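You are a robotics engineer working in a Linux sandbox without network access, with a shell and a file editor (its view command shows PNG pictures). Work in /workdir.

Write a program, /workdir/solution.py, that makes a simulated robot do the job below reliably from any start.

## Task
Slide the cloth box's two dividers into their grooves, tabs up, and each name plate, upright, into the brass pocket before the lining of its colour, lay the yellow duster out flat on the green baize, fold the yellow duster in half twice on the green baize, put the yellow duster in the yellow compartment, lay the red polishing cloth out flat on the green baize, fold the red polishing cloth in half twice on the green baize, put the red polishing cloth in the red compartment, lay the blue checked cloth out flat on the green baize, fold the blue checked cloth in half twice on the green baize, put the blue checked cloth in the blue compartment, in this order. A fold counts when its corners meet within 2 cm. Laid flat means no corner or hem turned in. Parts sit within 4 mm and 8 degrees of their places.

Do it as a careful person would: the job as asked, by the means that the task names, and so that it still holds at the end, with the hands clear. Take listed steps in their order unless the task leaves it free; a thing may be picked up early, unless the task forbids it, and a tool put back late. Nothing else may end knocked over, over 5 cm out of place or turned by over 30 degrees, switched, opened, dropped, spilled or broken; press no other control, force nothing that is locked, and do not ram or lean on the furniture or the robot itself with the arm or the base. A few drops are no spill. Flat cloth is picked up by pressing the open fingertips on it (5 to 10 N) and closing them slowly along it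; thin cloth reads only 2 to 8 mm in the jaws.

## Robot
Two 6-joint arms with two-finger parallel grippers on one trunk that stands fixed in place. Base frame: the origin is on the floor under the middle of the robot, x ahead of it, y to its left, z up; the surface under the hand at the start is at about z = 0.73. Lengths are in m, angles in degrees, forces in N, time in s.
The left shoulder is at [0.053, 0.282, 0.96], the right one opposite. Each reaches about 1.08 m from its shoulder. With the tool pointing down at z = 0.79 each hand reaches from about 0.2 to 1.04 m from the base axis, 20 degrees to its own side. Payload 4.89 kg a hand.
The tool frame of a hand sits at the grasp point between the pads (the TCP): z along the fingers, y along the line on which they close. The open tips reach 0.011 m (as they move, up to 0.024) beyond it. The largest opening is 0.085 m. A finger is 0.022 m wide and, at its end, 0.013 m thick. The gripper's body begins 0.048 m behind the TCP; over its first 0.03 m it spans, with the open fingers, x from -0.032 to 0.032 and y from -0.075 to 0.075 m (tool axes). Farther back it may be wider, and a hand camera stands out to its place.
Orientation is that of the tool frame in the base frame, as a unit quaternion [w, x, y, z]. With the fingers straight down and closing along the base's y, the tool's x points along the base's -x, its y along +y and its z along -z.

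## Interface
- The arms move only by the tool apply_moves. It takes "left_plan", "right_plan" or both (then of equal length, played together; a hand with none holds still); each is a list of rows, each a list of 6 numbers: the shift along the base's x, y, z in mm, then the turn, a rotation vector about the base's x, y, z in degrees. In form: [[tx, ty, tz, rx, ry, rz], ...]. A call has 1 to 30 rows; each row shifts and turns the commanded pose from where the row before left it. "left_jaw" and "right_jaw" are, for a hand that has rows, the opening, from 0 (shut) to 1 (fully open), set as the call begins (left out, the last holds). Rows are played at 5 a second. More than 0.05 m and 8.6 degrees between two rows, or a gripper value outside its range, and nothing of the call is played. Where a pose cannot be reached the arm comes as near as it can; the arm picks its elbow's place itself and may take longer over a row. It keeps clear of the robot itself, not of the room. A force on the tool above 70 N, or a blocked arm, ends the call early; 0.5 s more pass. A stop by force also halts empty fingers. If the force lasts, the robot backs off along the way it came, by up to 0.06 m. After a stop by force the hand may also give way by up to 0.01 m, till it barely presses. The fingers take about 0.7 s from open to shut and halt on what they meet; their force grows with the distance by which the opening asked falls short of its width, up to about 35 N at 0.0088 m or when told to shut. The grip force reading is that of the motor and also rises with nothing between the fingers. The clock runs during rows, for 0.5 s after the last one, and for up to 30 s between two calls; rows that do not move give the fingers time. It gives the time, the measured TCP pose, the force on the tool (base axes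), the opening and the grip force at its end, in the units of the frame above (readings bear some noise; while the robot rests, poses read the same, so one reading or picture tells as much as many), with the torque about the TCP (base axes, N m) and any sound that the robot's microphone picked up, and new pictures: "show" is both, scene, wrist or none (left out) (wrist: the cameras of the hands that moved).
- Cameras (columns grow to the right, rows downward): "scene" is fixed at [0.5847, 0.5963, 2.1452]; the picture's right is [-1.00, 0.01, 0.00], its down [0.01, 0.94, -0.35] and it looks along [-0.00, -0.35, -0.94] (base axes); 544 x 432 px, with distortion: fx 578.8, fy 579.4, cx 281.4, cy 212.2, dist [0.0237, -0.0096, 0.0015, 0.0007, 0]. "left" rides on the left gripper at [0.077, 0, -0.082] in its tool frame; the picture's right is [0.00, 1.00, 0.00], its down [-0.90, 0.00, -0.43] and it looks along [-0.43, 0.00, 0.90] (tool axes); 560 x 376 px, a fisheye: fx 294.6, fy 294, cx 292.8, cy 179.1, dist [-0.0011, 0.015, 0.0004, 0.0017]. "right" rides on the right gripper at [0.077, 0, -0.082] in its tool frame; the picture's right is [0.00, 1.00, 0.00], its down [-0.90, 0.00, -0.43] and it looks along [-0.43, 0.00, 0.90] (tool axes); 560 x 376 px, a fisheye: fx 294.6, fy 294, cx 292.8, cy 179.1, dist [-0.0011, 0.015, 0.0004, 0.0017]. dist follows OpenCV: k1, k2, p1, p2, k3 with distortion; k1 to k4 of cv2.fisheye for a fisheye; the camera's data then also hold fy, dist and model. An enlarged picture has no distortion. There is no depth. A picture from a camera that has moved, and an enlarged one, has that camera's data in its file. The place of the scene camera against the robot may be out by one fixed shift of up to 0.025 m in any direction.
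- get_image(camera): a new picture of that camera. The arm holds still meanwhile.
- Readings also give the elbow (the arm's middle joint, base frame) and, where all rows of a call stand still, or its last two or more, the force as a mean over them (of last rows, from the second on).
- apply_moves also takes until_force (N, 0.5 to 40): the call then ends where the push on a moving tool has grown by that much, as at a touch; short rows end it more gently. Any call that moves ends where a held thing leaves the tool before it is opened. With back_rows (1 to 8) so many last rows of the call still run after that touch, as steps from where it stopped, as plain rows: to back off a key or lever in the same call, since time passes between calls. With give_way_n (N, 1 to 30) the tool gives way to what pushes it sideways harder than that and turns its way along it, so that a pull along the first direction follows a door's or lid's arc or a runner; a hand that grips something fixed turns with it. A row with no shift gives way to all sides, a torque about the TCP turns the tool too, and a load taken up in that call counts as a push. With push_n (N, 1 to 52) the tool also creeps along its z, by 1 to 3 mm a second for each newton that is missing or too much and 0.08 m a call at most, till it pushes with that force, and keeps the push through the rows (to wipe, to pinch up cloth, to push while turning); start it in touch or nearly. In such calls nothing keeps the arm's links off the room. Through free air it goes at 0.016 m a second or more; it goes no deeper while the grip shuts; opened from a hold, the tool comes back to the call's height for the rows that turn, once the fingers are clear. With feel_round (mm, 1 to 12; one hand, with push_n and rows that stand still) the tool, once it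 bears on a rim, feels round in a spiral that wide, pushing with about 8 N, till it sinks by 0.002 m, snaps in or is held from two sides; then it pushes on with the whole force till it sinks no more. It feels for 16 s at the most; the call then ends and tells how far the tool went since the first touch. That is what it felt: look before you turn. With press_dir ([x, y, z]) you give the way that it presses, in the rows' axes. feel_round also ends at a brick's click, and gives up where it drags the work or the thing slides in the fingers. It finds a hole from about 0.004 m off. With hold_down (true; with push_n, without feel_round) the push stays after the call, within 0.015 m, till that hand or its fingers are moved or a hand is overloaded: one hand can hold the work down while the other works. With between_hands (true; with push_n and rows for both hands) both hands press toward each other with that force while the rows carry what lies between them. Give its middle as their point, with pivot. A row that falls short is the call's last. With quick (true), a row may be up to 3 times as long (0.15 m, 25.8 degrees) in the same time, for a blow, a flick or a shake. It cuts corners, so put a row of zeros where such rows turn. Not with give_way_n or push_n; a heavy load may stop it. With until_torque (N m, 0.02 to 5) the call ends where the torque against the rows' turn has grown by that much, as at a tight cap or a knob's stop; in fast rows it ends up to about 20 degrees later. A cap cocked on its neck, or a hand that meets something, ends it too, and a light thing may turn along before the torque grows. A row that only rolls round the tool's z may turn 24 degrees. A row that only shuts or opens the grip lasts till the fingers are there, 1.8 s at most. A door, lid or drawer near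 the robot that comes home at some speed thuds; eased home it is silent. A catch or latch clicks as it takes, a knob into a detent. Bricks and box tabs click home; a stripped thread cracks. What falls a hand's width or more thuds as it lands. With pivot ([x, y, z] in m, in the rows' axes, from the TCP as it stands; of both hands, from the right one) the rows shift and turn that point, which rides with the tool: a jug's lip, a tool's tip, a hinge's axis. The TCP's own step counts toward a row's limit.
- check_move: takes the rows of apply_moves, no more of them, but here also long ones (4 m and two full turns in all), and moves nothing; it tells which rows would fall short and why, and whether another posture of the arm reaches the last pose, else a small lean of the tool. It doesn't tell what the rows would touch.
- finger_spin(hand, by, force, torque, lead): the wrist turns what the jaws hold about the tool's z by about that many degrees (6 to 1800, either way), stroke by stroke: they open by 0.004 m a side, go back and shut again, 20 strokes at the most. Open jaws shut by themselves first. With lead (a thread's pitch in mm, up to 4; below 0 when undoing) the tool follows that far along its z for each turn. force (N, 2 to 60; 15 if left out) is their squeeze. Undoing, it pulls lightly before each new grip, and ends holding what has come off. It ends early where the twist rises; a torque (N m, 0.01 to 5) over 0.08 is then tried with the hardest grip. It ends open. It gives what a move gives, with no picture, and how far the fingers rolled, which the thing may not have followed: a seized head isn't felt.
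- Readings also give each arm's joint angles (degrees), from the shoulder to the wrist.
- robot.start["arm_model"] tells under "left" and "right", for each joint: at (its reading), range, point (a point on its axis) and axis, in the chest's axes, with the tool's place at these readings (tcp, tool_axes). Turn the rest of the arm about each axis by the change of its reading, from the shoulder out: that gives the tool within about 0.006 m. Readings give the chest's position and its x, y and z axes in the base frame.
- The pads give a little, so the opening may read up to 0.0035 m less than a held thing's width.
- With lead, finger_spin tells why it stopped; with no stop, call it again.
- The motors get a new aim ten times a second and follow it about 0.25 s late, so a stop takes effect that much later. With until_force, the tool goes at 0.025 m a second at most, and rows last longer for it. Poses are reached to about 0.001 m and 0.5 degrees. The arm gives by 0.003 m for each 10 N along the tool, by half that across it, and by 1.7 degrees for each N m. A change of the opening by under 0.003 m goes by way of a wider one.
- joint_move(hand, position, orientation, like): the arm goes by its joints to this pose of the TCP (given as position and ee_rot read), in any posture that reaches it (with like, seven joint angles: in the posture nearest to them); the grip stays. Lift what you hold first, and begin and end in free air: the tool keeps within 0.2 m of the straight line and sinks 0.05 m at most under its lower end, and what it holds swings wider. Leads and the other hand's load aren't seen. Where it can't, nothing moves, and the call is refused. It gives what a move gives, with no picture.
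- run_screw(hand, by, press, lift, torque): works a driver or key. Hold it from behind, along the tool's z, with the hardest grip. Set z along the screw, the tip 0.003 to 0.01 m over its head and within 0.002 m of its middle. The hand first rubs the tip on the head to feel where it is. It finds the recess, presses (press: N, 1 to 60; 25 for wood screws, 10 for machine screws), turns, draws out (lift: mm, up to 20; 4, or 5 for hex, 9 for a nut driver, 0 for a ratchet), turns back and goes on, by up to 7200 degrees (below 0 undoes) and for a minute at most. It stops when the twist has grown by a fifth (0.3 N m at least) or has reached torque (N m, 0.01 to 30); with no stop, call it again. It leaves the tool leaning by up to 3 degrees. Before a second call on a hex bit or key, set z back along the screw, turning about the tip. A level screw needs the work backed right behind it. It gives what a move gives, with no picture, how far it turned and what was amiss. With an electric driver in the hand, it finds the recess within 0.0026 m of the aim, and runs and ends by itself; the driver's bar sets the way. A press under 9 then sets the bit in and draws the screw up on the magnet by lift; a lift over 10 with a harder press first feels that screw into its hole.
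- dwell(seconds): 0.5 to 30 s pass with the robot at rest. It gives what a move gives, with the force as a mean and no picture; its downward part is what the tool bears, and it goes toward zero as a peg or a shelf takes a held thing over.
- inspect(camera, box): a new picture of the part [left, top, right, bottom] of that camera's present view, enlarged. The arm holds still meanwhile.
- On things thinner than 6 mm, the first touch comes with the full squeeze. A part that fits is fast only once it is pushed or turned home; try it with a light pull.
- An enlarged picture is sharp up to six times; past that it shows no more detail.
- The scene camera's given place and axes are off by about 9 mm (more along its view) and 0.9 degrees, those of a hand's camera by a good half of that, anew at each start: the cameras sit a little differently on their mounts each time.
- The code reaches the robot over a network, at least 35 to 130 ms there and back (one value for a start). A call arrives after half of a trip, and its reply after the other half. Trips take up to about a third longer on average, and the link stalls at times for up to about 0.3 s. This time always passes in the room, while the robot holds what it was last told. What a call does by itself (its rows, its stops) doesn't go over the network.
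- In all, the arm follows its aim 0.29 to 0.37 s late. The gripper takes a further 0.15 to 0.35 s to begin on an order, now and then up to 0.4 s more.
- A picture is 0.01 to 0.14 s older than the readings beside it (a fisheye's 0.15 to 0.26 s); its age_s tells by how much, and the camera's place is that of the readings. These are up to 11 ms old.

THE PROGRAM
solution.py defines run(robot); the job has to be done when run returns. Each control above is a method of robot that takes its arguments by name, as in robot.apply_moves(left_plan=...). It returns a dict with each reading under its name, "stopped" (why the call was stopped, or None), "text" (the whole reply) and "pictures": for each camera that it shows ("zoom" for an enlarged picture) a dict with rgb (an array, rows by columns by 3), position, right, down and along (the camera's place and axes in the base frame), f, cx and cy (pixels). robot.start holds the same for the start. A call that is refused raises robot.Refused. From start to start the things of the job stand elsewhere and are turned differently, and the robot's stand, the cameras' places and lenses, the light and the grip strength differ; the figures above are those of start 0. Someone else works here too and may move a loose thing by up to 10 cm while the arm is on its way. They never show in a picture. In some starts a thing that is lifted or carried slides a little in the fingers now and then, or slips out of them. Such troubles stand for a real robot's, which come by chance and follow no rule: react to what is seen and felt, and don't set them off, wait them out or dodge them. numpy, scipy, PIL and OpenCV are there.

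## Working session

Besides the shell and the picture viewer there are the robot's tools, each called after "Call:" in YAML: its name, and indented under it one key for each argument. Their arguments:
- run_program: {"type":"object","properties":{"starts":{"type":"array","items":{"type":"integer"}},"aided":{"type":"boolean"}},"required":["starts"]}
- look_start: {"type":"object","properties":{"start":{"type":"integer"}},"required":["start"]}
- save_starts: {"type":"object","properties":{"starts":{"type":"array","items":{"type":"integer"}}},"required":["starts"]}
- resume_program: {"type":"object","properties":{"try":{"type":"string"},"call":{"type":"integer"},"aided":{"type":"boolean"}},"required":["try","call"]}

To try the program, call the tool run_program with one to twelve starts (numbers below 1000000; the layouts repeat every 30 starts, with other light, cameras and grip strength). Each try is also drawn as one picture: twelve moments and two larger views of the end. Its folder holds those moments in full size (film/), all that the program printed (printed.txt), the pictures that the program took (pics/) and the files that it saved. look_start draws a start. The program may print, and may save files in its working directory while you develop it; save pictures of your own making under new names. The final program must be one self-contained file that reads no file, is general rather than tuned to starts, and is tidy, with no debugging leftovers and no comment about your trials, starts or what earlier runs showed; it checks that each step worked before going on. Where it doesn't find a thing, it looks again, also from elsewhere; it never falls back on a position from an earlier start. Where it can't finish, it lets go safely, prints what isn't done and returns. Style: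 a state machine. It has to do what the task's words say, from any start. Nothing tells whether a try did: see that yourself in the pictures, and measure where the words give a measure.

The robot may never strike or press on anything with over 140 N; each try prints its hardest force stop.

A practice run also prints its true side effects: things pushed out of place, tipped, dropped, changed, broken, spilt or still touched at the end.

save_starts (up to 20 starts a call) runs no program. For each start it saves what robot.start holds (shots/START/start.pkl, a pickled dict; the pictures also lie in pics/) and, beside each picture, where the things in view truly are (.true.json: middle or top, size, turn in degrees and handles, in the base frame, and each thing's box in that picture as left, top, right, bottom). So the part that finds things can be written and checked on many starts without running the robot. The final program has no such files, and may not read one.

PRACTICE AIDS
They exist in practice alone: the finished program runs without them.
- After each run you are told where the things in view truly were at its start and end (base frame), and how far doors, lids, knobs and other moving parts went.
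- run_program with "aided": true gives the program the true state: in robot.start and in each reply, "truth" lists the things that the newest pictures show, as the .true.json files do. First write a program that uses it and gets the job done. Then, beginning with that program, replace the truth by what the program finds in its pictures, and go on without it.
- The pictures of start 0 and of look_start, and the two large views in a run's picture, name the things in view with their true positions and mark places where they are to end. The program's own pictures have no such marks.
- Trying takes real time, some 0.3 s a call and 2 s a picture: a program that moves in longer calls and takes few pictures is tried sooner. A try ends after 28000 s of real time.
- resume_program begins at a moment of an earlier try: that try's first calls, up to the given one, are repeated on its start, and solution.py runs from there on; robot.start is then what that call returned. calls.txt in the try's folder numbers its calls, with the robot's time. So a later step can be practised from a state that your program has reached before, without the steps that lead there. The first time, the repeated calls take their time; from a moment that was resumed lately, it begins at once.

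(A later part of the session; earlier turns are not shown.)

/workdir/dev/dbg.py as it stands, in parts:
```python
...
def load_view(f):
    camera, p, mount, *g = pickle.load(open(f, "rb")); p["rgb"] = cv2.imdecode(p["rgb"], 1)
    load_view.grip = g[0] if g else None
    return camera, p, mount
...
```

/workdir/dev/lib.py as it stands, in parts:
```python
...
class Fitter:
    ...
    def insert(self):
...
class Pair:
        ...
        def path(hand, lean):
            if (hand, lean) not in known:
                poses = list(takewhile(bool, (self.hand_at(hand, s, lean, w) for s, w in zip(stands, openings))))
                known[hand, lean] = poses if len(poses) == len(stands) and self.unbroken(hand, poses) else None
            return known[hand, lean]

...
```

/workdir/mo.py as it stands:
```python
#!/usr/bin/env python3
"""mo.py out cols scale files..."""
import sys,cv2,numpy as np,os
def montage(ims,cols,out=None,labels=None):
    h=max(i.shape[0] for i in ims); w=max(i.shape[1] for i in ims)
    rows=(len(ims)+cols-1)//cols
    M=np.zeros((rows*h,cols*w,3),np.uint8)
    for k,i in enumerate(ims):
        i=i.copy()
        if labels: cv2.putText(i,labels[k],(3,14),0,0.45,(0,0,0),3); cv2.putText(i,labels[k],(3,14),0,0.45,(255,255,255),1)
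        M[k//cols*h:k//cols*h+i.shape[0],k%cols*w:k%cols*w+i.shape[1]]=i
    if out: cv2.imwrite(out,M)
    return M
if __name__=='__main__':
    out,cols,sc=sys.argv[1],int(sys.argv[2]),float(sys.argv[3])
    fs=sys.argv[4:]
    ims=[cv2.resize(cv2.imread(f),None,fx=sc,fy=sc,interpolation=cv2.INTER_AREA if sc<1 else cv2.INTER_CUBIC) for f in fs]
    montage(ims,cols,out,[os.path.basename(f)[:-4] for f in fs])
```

View /workdir/v/a.png

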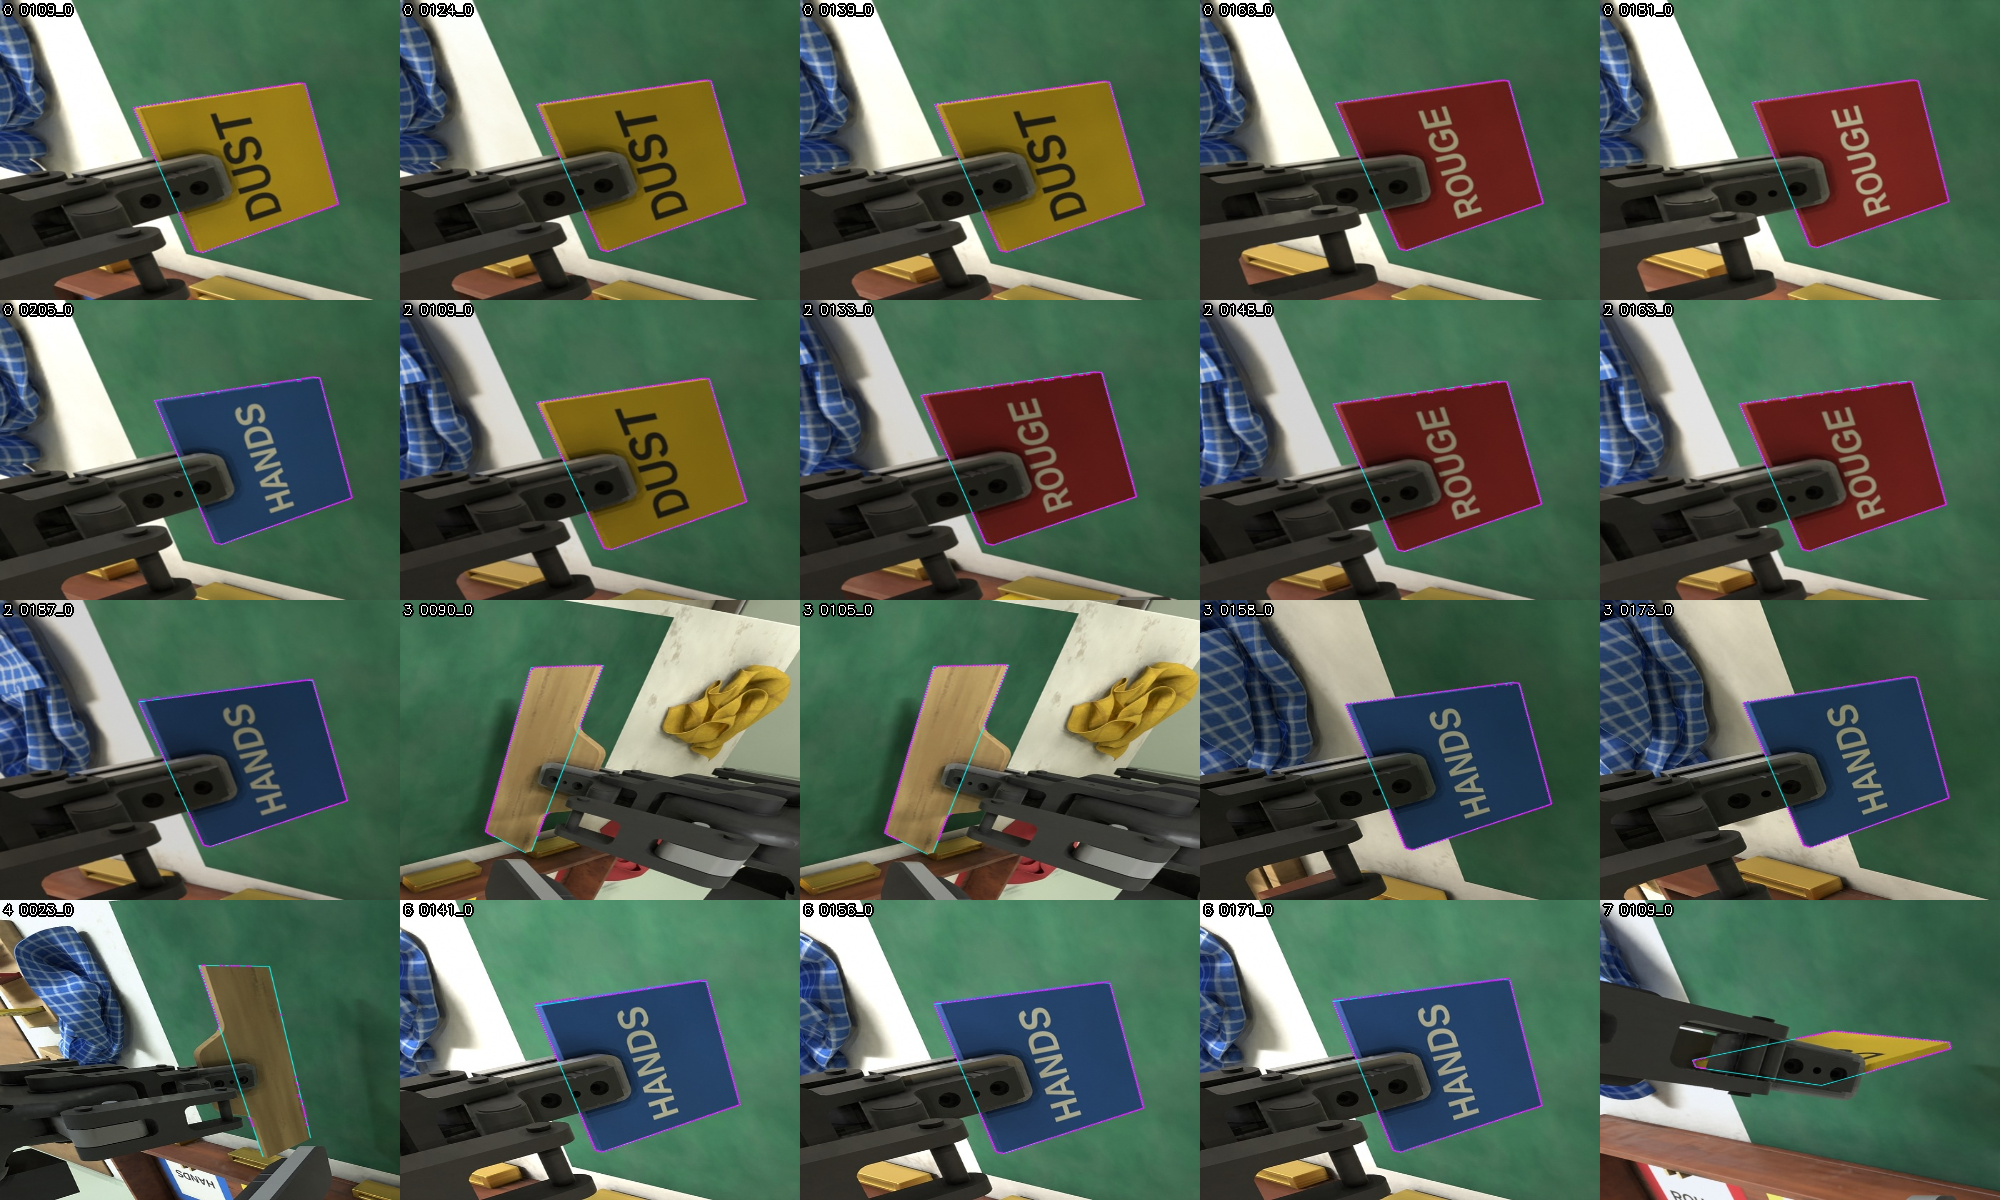

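```bash
cd /workdir; for s in 0 5 19; do grep -E "search|fit |stock" runs/023_start$s/log.txt | head -14 | cut -c1-200| sed 's/ r[0-9]*\]/]/'; echo; done; grep -h gauge runs/023_start{0,2,4,6,7,19,26}/log.txt | cut -c1-200 | sed 's/ r[0-9]*\]/]/'; for s in 3 4 7 8 9 26; do grep -B1 "did not get" runs/023_start$s/log.txt | grep mv | cut -c1-420; done
```

```text
[c6 t4] search cloth box 0.8296050071716309 [ 0.8951 -0.064   0.73  ] -93.00000000000003 ('off', [3.1, -2.6, 0.0], -2.0, 0)
[c6 t4] fit cloth box True [-2.6828 -0.8789  1.5507] 445.0 479.0 [ 0.8943 -0.0613  0.73  ] -91.44927862040598 ('off', [2.3, -0.1, 0.0], -0.4, 0)
[c6 t4] search slotted block 0.8568949699401855 [ 0.8151 -0.4     0.73  ] 1.0 ('off', [-1.9, 0.0, 0.0], -1.0, 0)
[c6 t4] fit slotted block True [ 1.2164 -0.135   0.7925] 105.0 205.0 [ 0.8163 -0.4001  0.73  ] 1.7924520176876029 ('off', [-0.7, -0.1, 0.0], -0.2, 0)
[c6 t4] search plate block 0.7815025448799133 [ 0.7831 -0.396   0.73  ] -91.99999999999999 ('off', [203.1, -10.0, 0.0], 17.0, 0)
[c6 t4] fit plate block False [4.3579 3.2953 2.0809] 69.0 176.0 [ 0.7862 -0.4005  0.73  ] -89.91909027233024 ('off', [206.2, -14.5, 0.0], 19.1, 0)
[c10 t13] fit cloth box True [-0.603  -1.126  -0.1179] 477.0 566.0 [ 0.8932 -0.0606  0.73  ] -91.56720812661581 ('off', [1.2, 0.5, 0.0], -0.6, 0)
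[c14 t18] fit slotted block False [-0.1393 -0.1033 -0.0271] 89.0 245.0 [ 0.8161 -0.4002  0.73  ] 1.7653623298577192 ('off', [-0.9, -0.2, 0.0], -0.2, 0)
[c14 t18] search slotted block 0.7881943583488464 [ 0.8231 -0.4     0.73  ] 2.0 ('off', [6.1, 0.0, 0.0], 0.0, 0)
[c14 t18] fit slotted block False [-6.9189  0.0239 -0.2294] 89.0 245.0 [ 0.8161 -0.4002  0.73  ] 1.7706496015978732 ('off', [-0.9, -0.2, 0.0], -0.2, 0)
[c20 t23] search slotted block 0.8592097759246826 [ 0.8151 -0.4     0.73  ] 1.0 ('off', [-1.9, 0.0, 0.0], -1.0, 0)
[c20 t23] fit slotted block True [ 1.3042 -0.2823  0.7071] 98.0 204.0 [ 0.8164 -0.4003  0.73  ] 1.7071489665744863 ('off', [-0.6, -0.3, 0.0], -0.3, 0)
[c24 t28] fit slotted block False [ 0.6154 -0.3652  0.1256] 95.0 246.0 [ 0.817  -0.4006  0.73  ] 1.8327822193048025 ('off', [-0.0, -0.6, 0.0], -0.2, 0)
[c24 t28] search slotted block 0.8015871644020081 [ 0.8231 -0.4     0.73  ] 1.0 ('off', [6.1, 0.0, 0.0], -1.0, 0)

[c6 t4] search cloth box 0.8210358619689941 [ 0.7909 -0.0063  0.7301] -91.0 ('off', [-0.1, 0.9, 0.1], 0.0, 0)
[c6 t4] fit cloth box True [ 0.6369  1.3388 -0.2946] 416.0 461.0 [ 0.7922 -0.0069  0.7301] -91.29462171133899 ('off', [1.2, 0.2, 0.1], -0.3, 0)
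[c6 t4] search slotted block 0.8770667910575867 [ 0.7029 -0.3623  0.7301] -1.0 ('off', [-1.1, -0.3, 0.1], 1.0, 0)
[c6 t4] fit slotted block True [ 0.9265  0.7215 -0.57  ] 108.0 195.0 [ 0.7038 -0.3616  0.7301] -1.5700130692212277 ('off', [-0.2, 0.4, 0.1], 0.4, 0)
[c6 t4] search plate block 0.8261994123458862 [ 0.5029 -0.3063  0.7301] -96.0 ('off', [3.9, 2.7, 0.1], -7.0, 0)
[c6 t4] fit plate block False [ 3.1644 -0.1743  6.3083] 90.0 141.0 [ 0.5024 -0.3094  0.7301] -89.69173127949546 ('off', [3.4, -0.4, 0.1], -0.7, 0)
[c10 t13] fit cloth box True [ 0.3969 -0.2645  0.0127] 549.0 584.0 [ 0.7919 -0.0073  0.7301] -91.28193524357393 ('off', [0.9, -0.2, 0.1], -0.3, 0)
[c14 t18] fit slotted block False [-0.3815 -1.2559 -0.391 ] 111.0 232.0 [ 0.7034 -0.3628  0.7301] -1.9610032328083795 ('off', [-0.6, -0.8, 0.1], 0.0, 0)
[c14 t18] search slotted block 0.7752976417541504 [ 0.7229 -0.3623  0.7301] 178.0 ('off', [18.9, -0.3, 0.1], 0.0, 0)
[c14 t18] fit slotted block False [-7.2761  1.1878  0.1226] 86.0 291.0 [ 0.7301 -0.3637  0.7301] 178.12262926326102 ('off', [26.1, -1.7, 0.1], 0.1, 0)
[c20 t23] search slotted block 0.8782241940498352 [ 0.7029 -0.3623  0.7301] 178.0 ('off', [-1.1, -0.3, 0.1], 0.0, 0)
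[c20 t23] fit slotted block True [-0.8631 -0.6543  0.658 ] 99.0 194.0 [ 0.7038 -0.3616  0.7301] 178.6580084277166 ('off', [-0.2, 0.4, 0.1], 0.7, 0)
[c24 t28] fit slotted block False [-0.1119  1.112  -0.6827] 118.0 233.0 [ 0.7039 -0.3628  0.7301] 177.97530539903022 ('off', [-0.1, -0.8, 0.1], -0.0, 0)
[c24 t28] search slotted block 0.7735615372657776 [ 0.7229 -0.3623  0.7301] 178.0 ('off', [18.9, -0.3, 0.1], 0.0, 0)

[c6 t4] search cloth box 0.829868221282959 [ 0.9411 -0.1395  0.7301] -89.00000000000003 ('off', [4.1, -3.6, 0.1], -0.0, 0)
[c6 t4] fit cloth box True [-3.8086 -1.4031  0.2358] 415.0 502.0 [ 0.9396 -0.1357  0.7301] -88.7642153227091 ('off', [2.6, 0.2, 0.1], 0.2, 0)
[c6 t4] search slotted block 0.8916999697685242 [ 0.8771 -0.4755  0.7301] 173.0 ('off', [-0.9, 0.5, 0.1], 0.0, 0)
[c6 t4] fit slotted block True [-0.6903  0.1335 -0.293 ] 134.0 209.0 [ 0.8778 -0.4757  0.7301] 172.70700902772245 ('off', [-0.2, 0.3, 0.1], -0.3, 0)
[c6 t4] search plate block 0.7806819677352905 [ 0.8491 -0.4715  0.7301] 78.0 ('off', [217.1, 20.5, 0.1], -34.0, 0)
[c6 t4] fit plate block False [3.5066 1.3374 4.3255] 75.0 188.0 [ 0.8485 -0.4678  0.7301] 82.32548483886812 ('off', [216.5, 24.2, 0.1], -29.7, 0)
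[c10 t13] fit cloth box True [ 0.0471 -2.2243 -0.0655] 504.0 562.0 [ 0.9374 -0.1358  0.7301] -88.82974090888989 ('off', [0.4, 0.1, 0.1], 0.2, 0)
[c14 t17] fit slotted block True [-0.2251  0.9623  0.098 ] 146.0 264.0 [ 0.8779 -0.4767  0.7301] 172.8050159473105 ('off', [-0.1, -0.7, 0.1], -0.2, 0)
[c26 t36] fit cloth box True [-0.0131  0.1135  0.1182] 296.0 306.0 [ 0.9375 -0.1358  0.7301] -88.71158877381778 ('off', [0.5, 0.1, 0.1], 0.3, 0)
[c38 t51] fit slotted block True [0.1229 2.0074 0.227 ] 197.0 263.0 [ 0.8775 -0.4787  0.7301] 173.03199663837822 ('off', [-0.5, 0.3, 0.1], 0.0, 0)
[c50 t71] fit cloth box True [-0.4907 -0.3536 -0.0104] 232.0 295.0 [ 0.9371 -0.1353  0.7301] -88.72196256900297 ('off', [0.1, 0.6, 0.1], 0.3, 0)
[c64 t86] search plate block 0.8248736262321472 [ 0.8491 -0.4715  0.7301] 80.0 ('off', [217.1, 20.5, 0.1], -32.0, 0)
[c64 t86] fit plate block True [1.2613 1.622  2.8037] 93.0 189.0 [ 0.8477 -0.47    0.7301] 82.80370206060256 ('off', [215.7, 22.0, 0.1], -29.2, 0)
[c68 t90] fit plate block False [ 0.5009 -0.7376  0.2408] 97.0 291.0 [ 0.8485 -0.4695  0.7301] 83.04454365753578 ('off', [216.5, 22.5, 0.1], -29.0, 0)

[c109 t120] gauge [-1.2752 -2.5798  0.1263  0.4596 -0.386  -0.043 ] [57.  3. 45.  3. 58. 52.] [57.  3. 70.  3. 58. 52.] ('off', [0.5, -2.8, -0.4], 0.2, 0)
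[c124 t140] gauge [ 0.2167  1.1026 -0.1131  0.0054  0.0141 -0.0683] [58.  3. 45.  3. 59. 53.] [58.  3. 71.  3. 59. 53.] ('off', [-0.0, -1.7, -0.5], 0.6, 1)
[c139 t159] gauge [ 0.0441  0.0657  0.0262  0.0597  0.043  -0.0365] [58.  3. 45.  3. 59. 52.] [58.  3. 71.  3. 59. 52.] ('off', [-0.2, -2.1, -0.9], 0.1, 0)
[c166 t199] gauge [ 0.6805 -0.8629  0.5128  0.5229 -0.1245 -0.0706] [58.  3. 46.  3. 59. 52.] [58.  3. 71.  3. 59. 52.] ('off', [0.4, -1.4, -0.7], 0.3, 0)
[c181 t219] gauge [ 0.3215 -0.1893  4.9567  0.5963 -0.6268 -0.0433] [57.  3. 45.  3. 56. 50.] [57.  3. 70.  3. 56. 50.] ('off', [0.8, -1.1, -0.7], -0.1, 0)
[c205 t255] gauge [ 0.1848 -0.8751  6.8689  0.4829 -0.3138 -0.1352] [57.  3. 44.  3. 49. 50.] [57.  3. 69.  3. 56. 50.] ('off', [0.7, -1.3, -0.7], -0.1, 0)
[c109 t118] gauge [ 0.5738 -0.3827  1.0051  0.4238  0.3079 -0.4286] [58.  3. 47.  3. 52. 58.] [58.  3. 72.  3. 52. 58.] ('off', [-0.2, -0.5, -0.1], 0.7, 1)
[c133 t153] gauge [ 3.348  -1.0086 -1.885   0.2896 -0.262  -0.4396] [59.  3. 46.  3. 55. 44.] [59.  3. 72.  3. 55. 61.] ('off', [0.6, -0.9, -0.0], 0.3, 1)
[c148 t172] gauge [-0.0781 -0.1113 -0.9578  0.4121 -0.0382  0.0071] [58.  3. 45.  3. 52. 41.] [58.  3. 71.  3. 52. 59.] ('off', [0.3, -1.9, 0.7], 0.4, 0)
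[c163 t191] gauge [-0.1295 -0.0014  0.8024 -0.3066  0.0861 -0.0454] [58.  2. 45.  3. 52. 36.] [58.  3. 71.  3. 52. 58.] ('off', [0.6, -1.8, -0.4], 0.5, 1)
[c187 t226] gauge [ 0.408  -3.1319  2.5546 -0.4817  0.3105 -0.0599] [57.  2. 44.  3. 52. 55.] [57.  3. 70.  3. 52. 59.] ('off', [1.8, -2.7, -1.9], -0.2, 0)
[c23 t35] gauge [-1.1477 -0.0047  2.8312  1.5821  0.0952 -0.0261] [15. 24.  2.  8.] [73. 64.  3. 22.] ('off', [0.5, -1.1, 0.0], -0.5, 0)
[c141 t158] gauge [-2.3195 -3.5785  2.4228 -0.4531  0.3802 -0.0127] [58.  1. 45.  3. 44. 52.] [58.  3. 70.  3. 58. 52.] ('off', [2.0, -3.6, -1.7], 0.4, 0)
[c156 t178] gauge [ 0.0729  0.0413 -0.05    0.0968 -0.1746 -0.1087] [59.  1. 46.  3. 57. 53.] [59.  3. 72.  3. 59. 53.] ('off', [2.7, -3.6, -1.7], 0.1, 1)
[c171 t199] gauge [-0.1446 -0.0144 -0.0624 -0.0536  0.0623  0.0249] [59.  1. 47.  3. 52. 53.] [59.  3. 72.  3. 60. 53.] ('off', [2.2, -3.7, -1.7], -0.0, 0)
[c109 t121] gauge [-1.6417 -2.493   1.655   0.0995  0.2366 -0.8225] [40.  3.  3.  4. 20. 34.] [40.  3.  3. 44. 51. 48.] ('off', [0.3, -3.0, -1.4], 0.6, 1)
[c128 t149] gauge [  9.4655  -0.0151  -0.8603   0.0025 -10.7046 -12.552 ] [ 2.  0.  2.  4. 13.  2.] [42.  3.  3. 47. 50. 44.] ('off', [-0.1, -1.3, -1.8], 11.0, 1)
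[c23 t31] gauge [ 0.3327 -0.0072  2.2452  1.5899 -0.0306 -0.6087] [76. 29.  3. 21.] [77. 68.  3. 22.] ('off', [0.4, -0.6, 0.0], 0.1, 0)
[c47 t66] gauge [-2.7331 -0.0063  0.0322  1.7893  0.3181 -0.1555] [78. 30.  2.  2. 21.] [79. 70.  3.  2. 22.] ('off', [0.3, -1.5, 0.1], 0.1, 1)
[c124 t136] gauge [-1.7471 -2.8406  3.1363 -0.1493  0.8706 -0.0131] [58.  0. 45.  3. 56. 52.] [58.  3. 71.  3. 58. 52.] ('off', [3.1, -2.8, -1.1], 0.0, 0)
[c138 t155] gauge [ 0.4118  1.2235 -0.5646  0.4046 -0.6104 -0.2183] [59.  3. 47.  3. 53. 52.] [59.  3. 73.  3. 58. 52.] ('off', [1.7, -2.5, -0.6], 0.6, 1)
[c152 t174] gauge [ 0.5368 -0.5005  5.8742 -0.0554 -0.9834  0.0276] [57.  3. 45.  3. 55. 50.] [57.  3. 70.  3. 56. 50.] ('off', [2.1, -2.4, -0.3], 0.3, 1)
[c170 t202] gauge [-2.3697 -3.6283  4.4888 -0.1707  0.1077 -0.1169] [57.  1. 45.  3. 54. 52.] [57.  3. 70.  3. 57. 52.] ('off', [2.1, -3.7, -1.3], -0.2, 1)
[c185 t221] gauge [ 0.0428  0.8841 -0.6527  0.04    0.4265 -0.1499] [59.  1. 47.  3. 56. 52.] [59.  3. 72.  3. 58. 52.] ('off', [2.2, -2.4, -1.0], 0.0, 0)
[c200 t240] gauge [-0.2626 -0.8777  0.2615  0.0362  0.4356  0.0265] [58.  1. 45.  3. 56. 52.] [58.  3. 71.  3. 58. 52.] ('off', [2.4, -3.2, -2.0], 0.1, 0)
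[c133 t161 r328]   mv  L14 [ 0.451  -0.0058  0.8726] F[0.4, -0.8, -0.7] T[0.06, 0.03, -0.01] w22.2 errl[ -7.2 108.6  15. ] {'quick': True} ['left hand out of reach, approached as far as the arm can: row 11 (row 11: the arm would meet the other arm; short by 0.04 m and 4.0 degrees)']
[c142 t174 r341]   mv  L14 [0.4053 0.004  0.8715] F[1.3, 12.8, -2.8] T[-1.78, 0.21, -0.26] w21.6 errl[ -5.1 116.5  13.9] {'quick': True} ['left hand out of reach, approached as far as the arm can: row 11 (row 11: the arm would meet the other arm; short by 0.041 m and 4.0 degrees)']
[c36 t57 r106]   mv  R15 [0.5187 0.1435 0.8493] F[-3.0, 1.1, 32.7] T[0.13, 0.09, 0.02] w6.2 errr[ 0.9  3.7 15.8]  
[c140 t168 r321]   mv  L3 [ 0.5562 -0.367   0.8526] F[-0.3, 0.0, -0.2] T[0.0, -0.01, -0.02] w70.0 errl[  0.8  -1.3 -44.5]  ['left hand out of reach, approached as far as the arm can: row 2 (row 2: the arm would meet the other arm; short by 0.021 m and 0.0 degrees)']
[c126 t140 r315]   mv  L14 [ 0.4533 -0.2472  0.8744] F[2.6, 14.1, 3.2] T[-2.37, 0.26, 0.04] w21.2 errl[-4.5 99.7 16.9] {'quick': True} ['left hand out of reach, approached as far as the arm can: row 11 (row 11: the arm would meet the other arm; short by 0.026 m and 3.0 degrees)']
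[c135 t153 r328]   mv  L13 [ 0.4131 -0.2573  0.8673] F[0.2, 6.8, 0.0] T[-0.81, -0.02, 0.23] w22.2 errl[ 2.3 79.1  9.8] {'quick': True} ['left hand out of reach, approached as far as the arm can: row 11 (row 11: the arm would meet the other arm; short by 0.077 m and 9.0 degrees)']
[c135 t167 r345]   mv  R16 [0.6593 0.1054 0.9003] F[0.4, 1.4, -0.8] T[-0.01, 0.08, -0.01] w0.0 errr[-89.6 -13.9  -4.1]  ['heard: thud', 'stopped in row 10 (right hand): the held thing left the tool; the commanded pose is now the measured one']
[c154 t179 r366]   mv  R16 [ 0.7343 -0.1584  0.9097] F[1.47, 0.46, 1.22] T[0.02, -0.02, 0.03] w0.0 errr[-5.  -2.8 -1.2]  ['stopped in row 16 (right hand): the held thing left the tool; the commanded pose is now the measured one']
```

```bash
cd /workdir; sed -n '/c110 /,/c119 /p' runs/023_start0/log.txt | cut -c1-380; python3 - <<'E'
import glob,cv2,sys
sys.path.insert(0,'dev')
from dbg import load_view
from mo import montage
fs=sorted(glob.glob('runs/023_start0/views/*'))[:8]+sorted(glob.glob('runs/023_start5/views/*'))[:4]
montage([load_view(f)[1]['rgb'][...,::-1] for f in fs],4,'v/a.png',[f[-14:] for f in fs])
E
```

```text
[c110 t122 r279]   mv  L3 [0.5383 0.4816 0.9811] F[-0.3, 0.2, -0.4] T[-0.06, -0.04, -0.01] w85.2 errl[0.7 1.6 1.1] {'quick': True} 
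[c111 t126 r282]   mv  R16 [ 0.7865 -0.0605  0.9005] F[0.36, -0.43, -0.15] T[-0.01, -0.02, 0.01] w4.0 errr[-1.6 -1.5 -2.1]  
[c112 t126 r283]   look right
[c112 t126 r283] fit cloth box True [-0.8621 -0.9702  0.2399] 127.0 156.0 [ 0.8923 -0.0598  0.73  ] -91.32726046780246 ('off', [0.3, 1.4, 0.0], -0.3, 0)
[c113 t128 r285]   mv  R6 [ 0.7872 -0.0589  0.8341] F[-0.03, 0.16, -0.43] T[0.03, -0.01, 0.0] w4.0 errr[ 0.  -0.3 -0.5]  
[c114 t129 r286]   mv  R1 [ 0.7873 -0.0589  0.8342] F[0.1, 0.4, 0.1] T[0.0, 0.02, -0.01] w4.0 errr[ 0.1 -0.3 -0.4]  
[c115 t130 r287]   mv  R1 [ 0.7873 -0.0582  0.8356] F[0.4, -0.7, 0.6] T[-0.03, -0.05, -0.02] w4.0 errr[0.1 0.4 1. ]  
[c116 t130 r288]   look right
[c117 t132 r289]   mv  R8 [ 0.7876 -0.058   0.828 ] F[1.5, 0.4, 0.9] T[0.05, -0.01, 0.01] w4.0 {'until_force': 6} ["stopped in row 4 (right hand): the force on the tool changed by as much as was asked; the commanded pose now lies on the row's line, as far along as the tool got"]
[c118 t133 r290]   mv  R2 [ 0.7876 -0.058   0.8281] F[0.02, 0.04, 0.41] T[0.01, 0.02, 0.0] w4.0  
[c118 t133 r290] inserted yellow name plate 0.020503680161210736 [0.02 0.04 0.41] [0.0004 0.0006 0.0205]
[c119 t133 r292]   look right
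```

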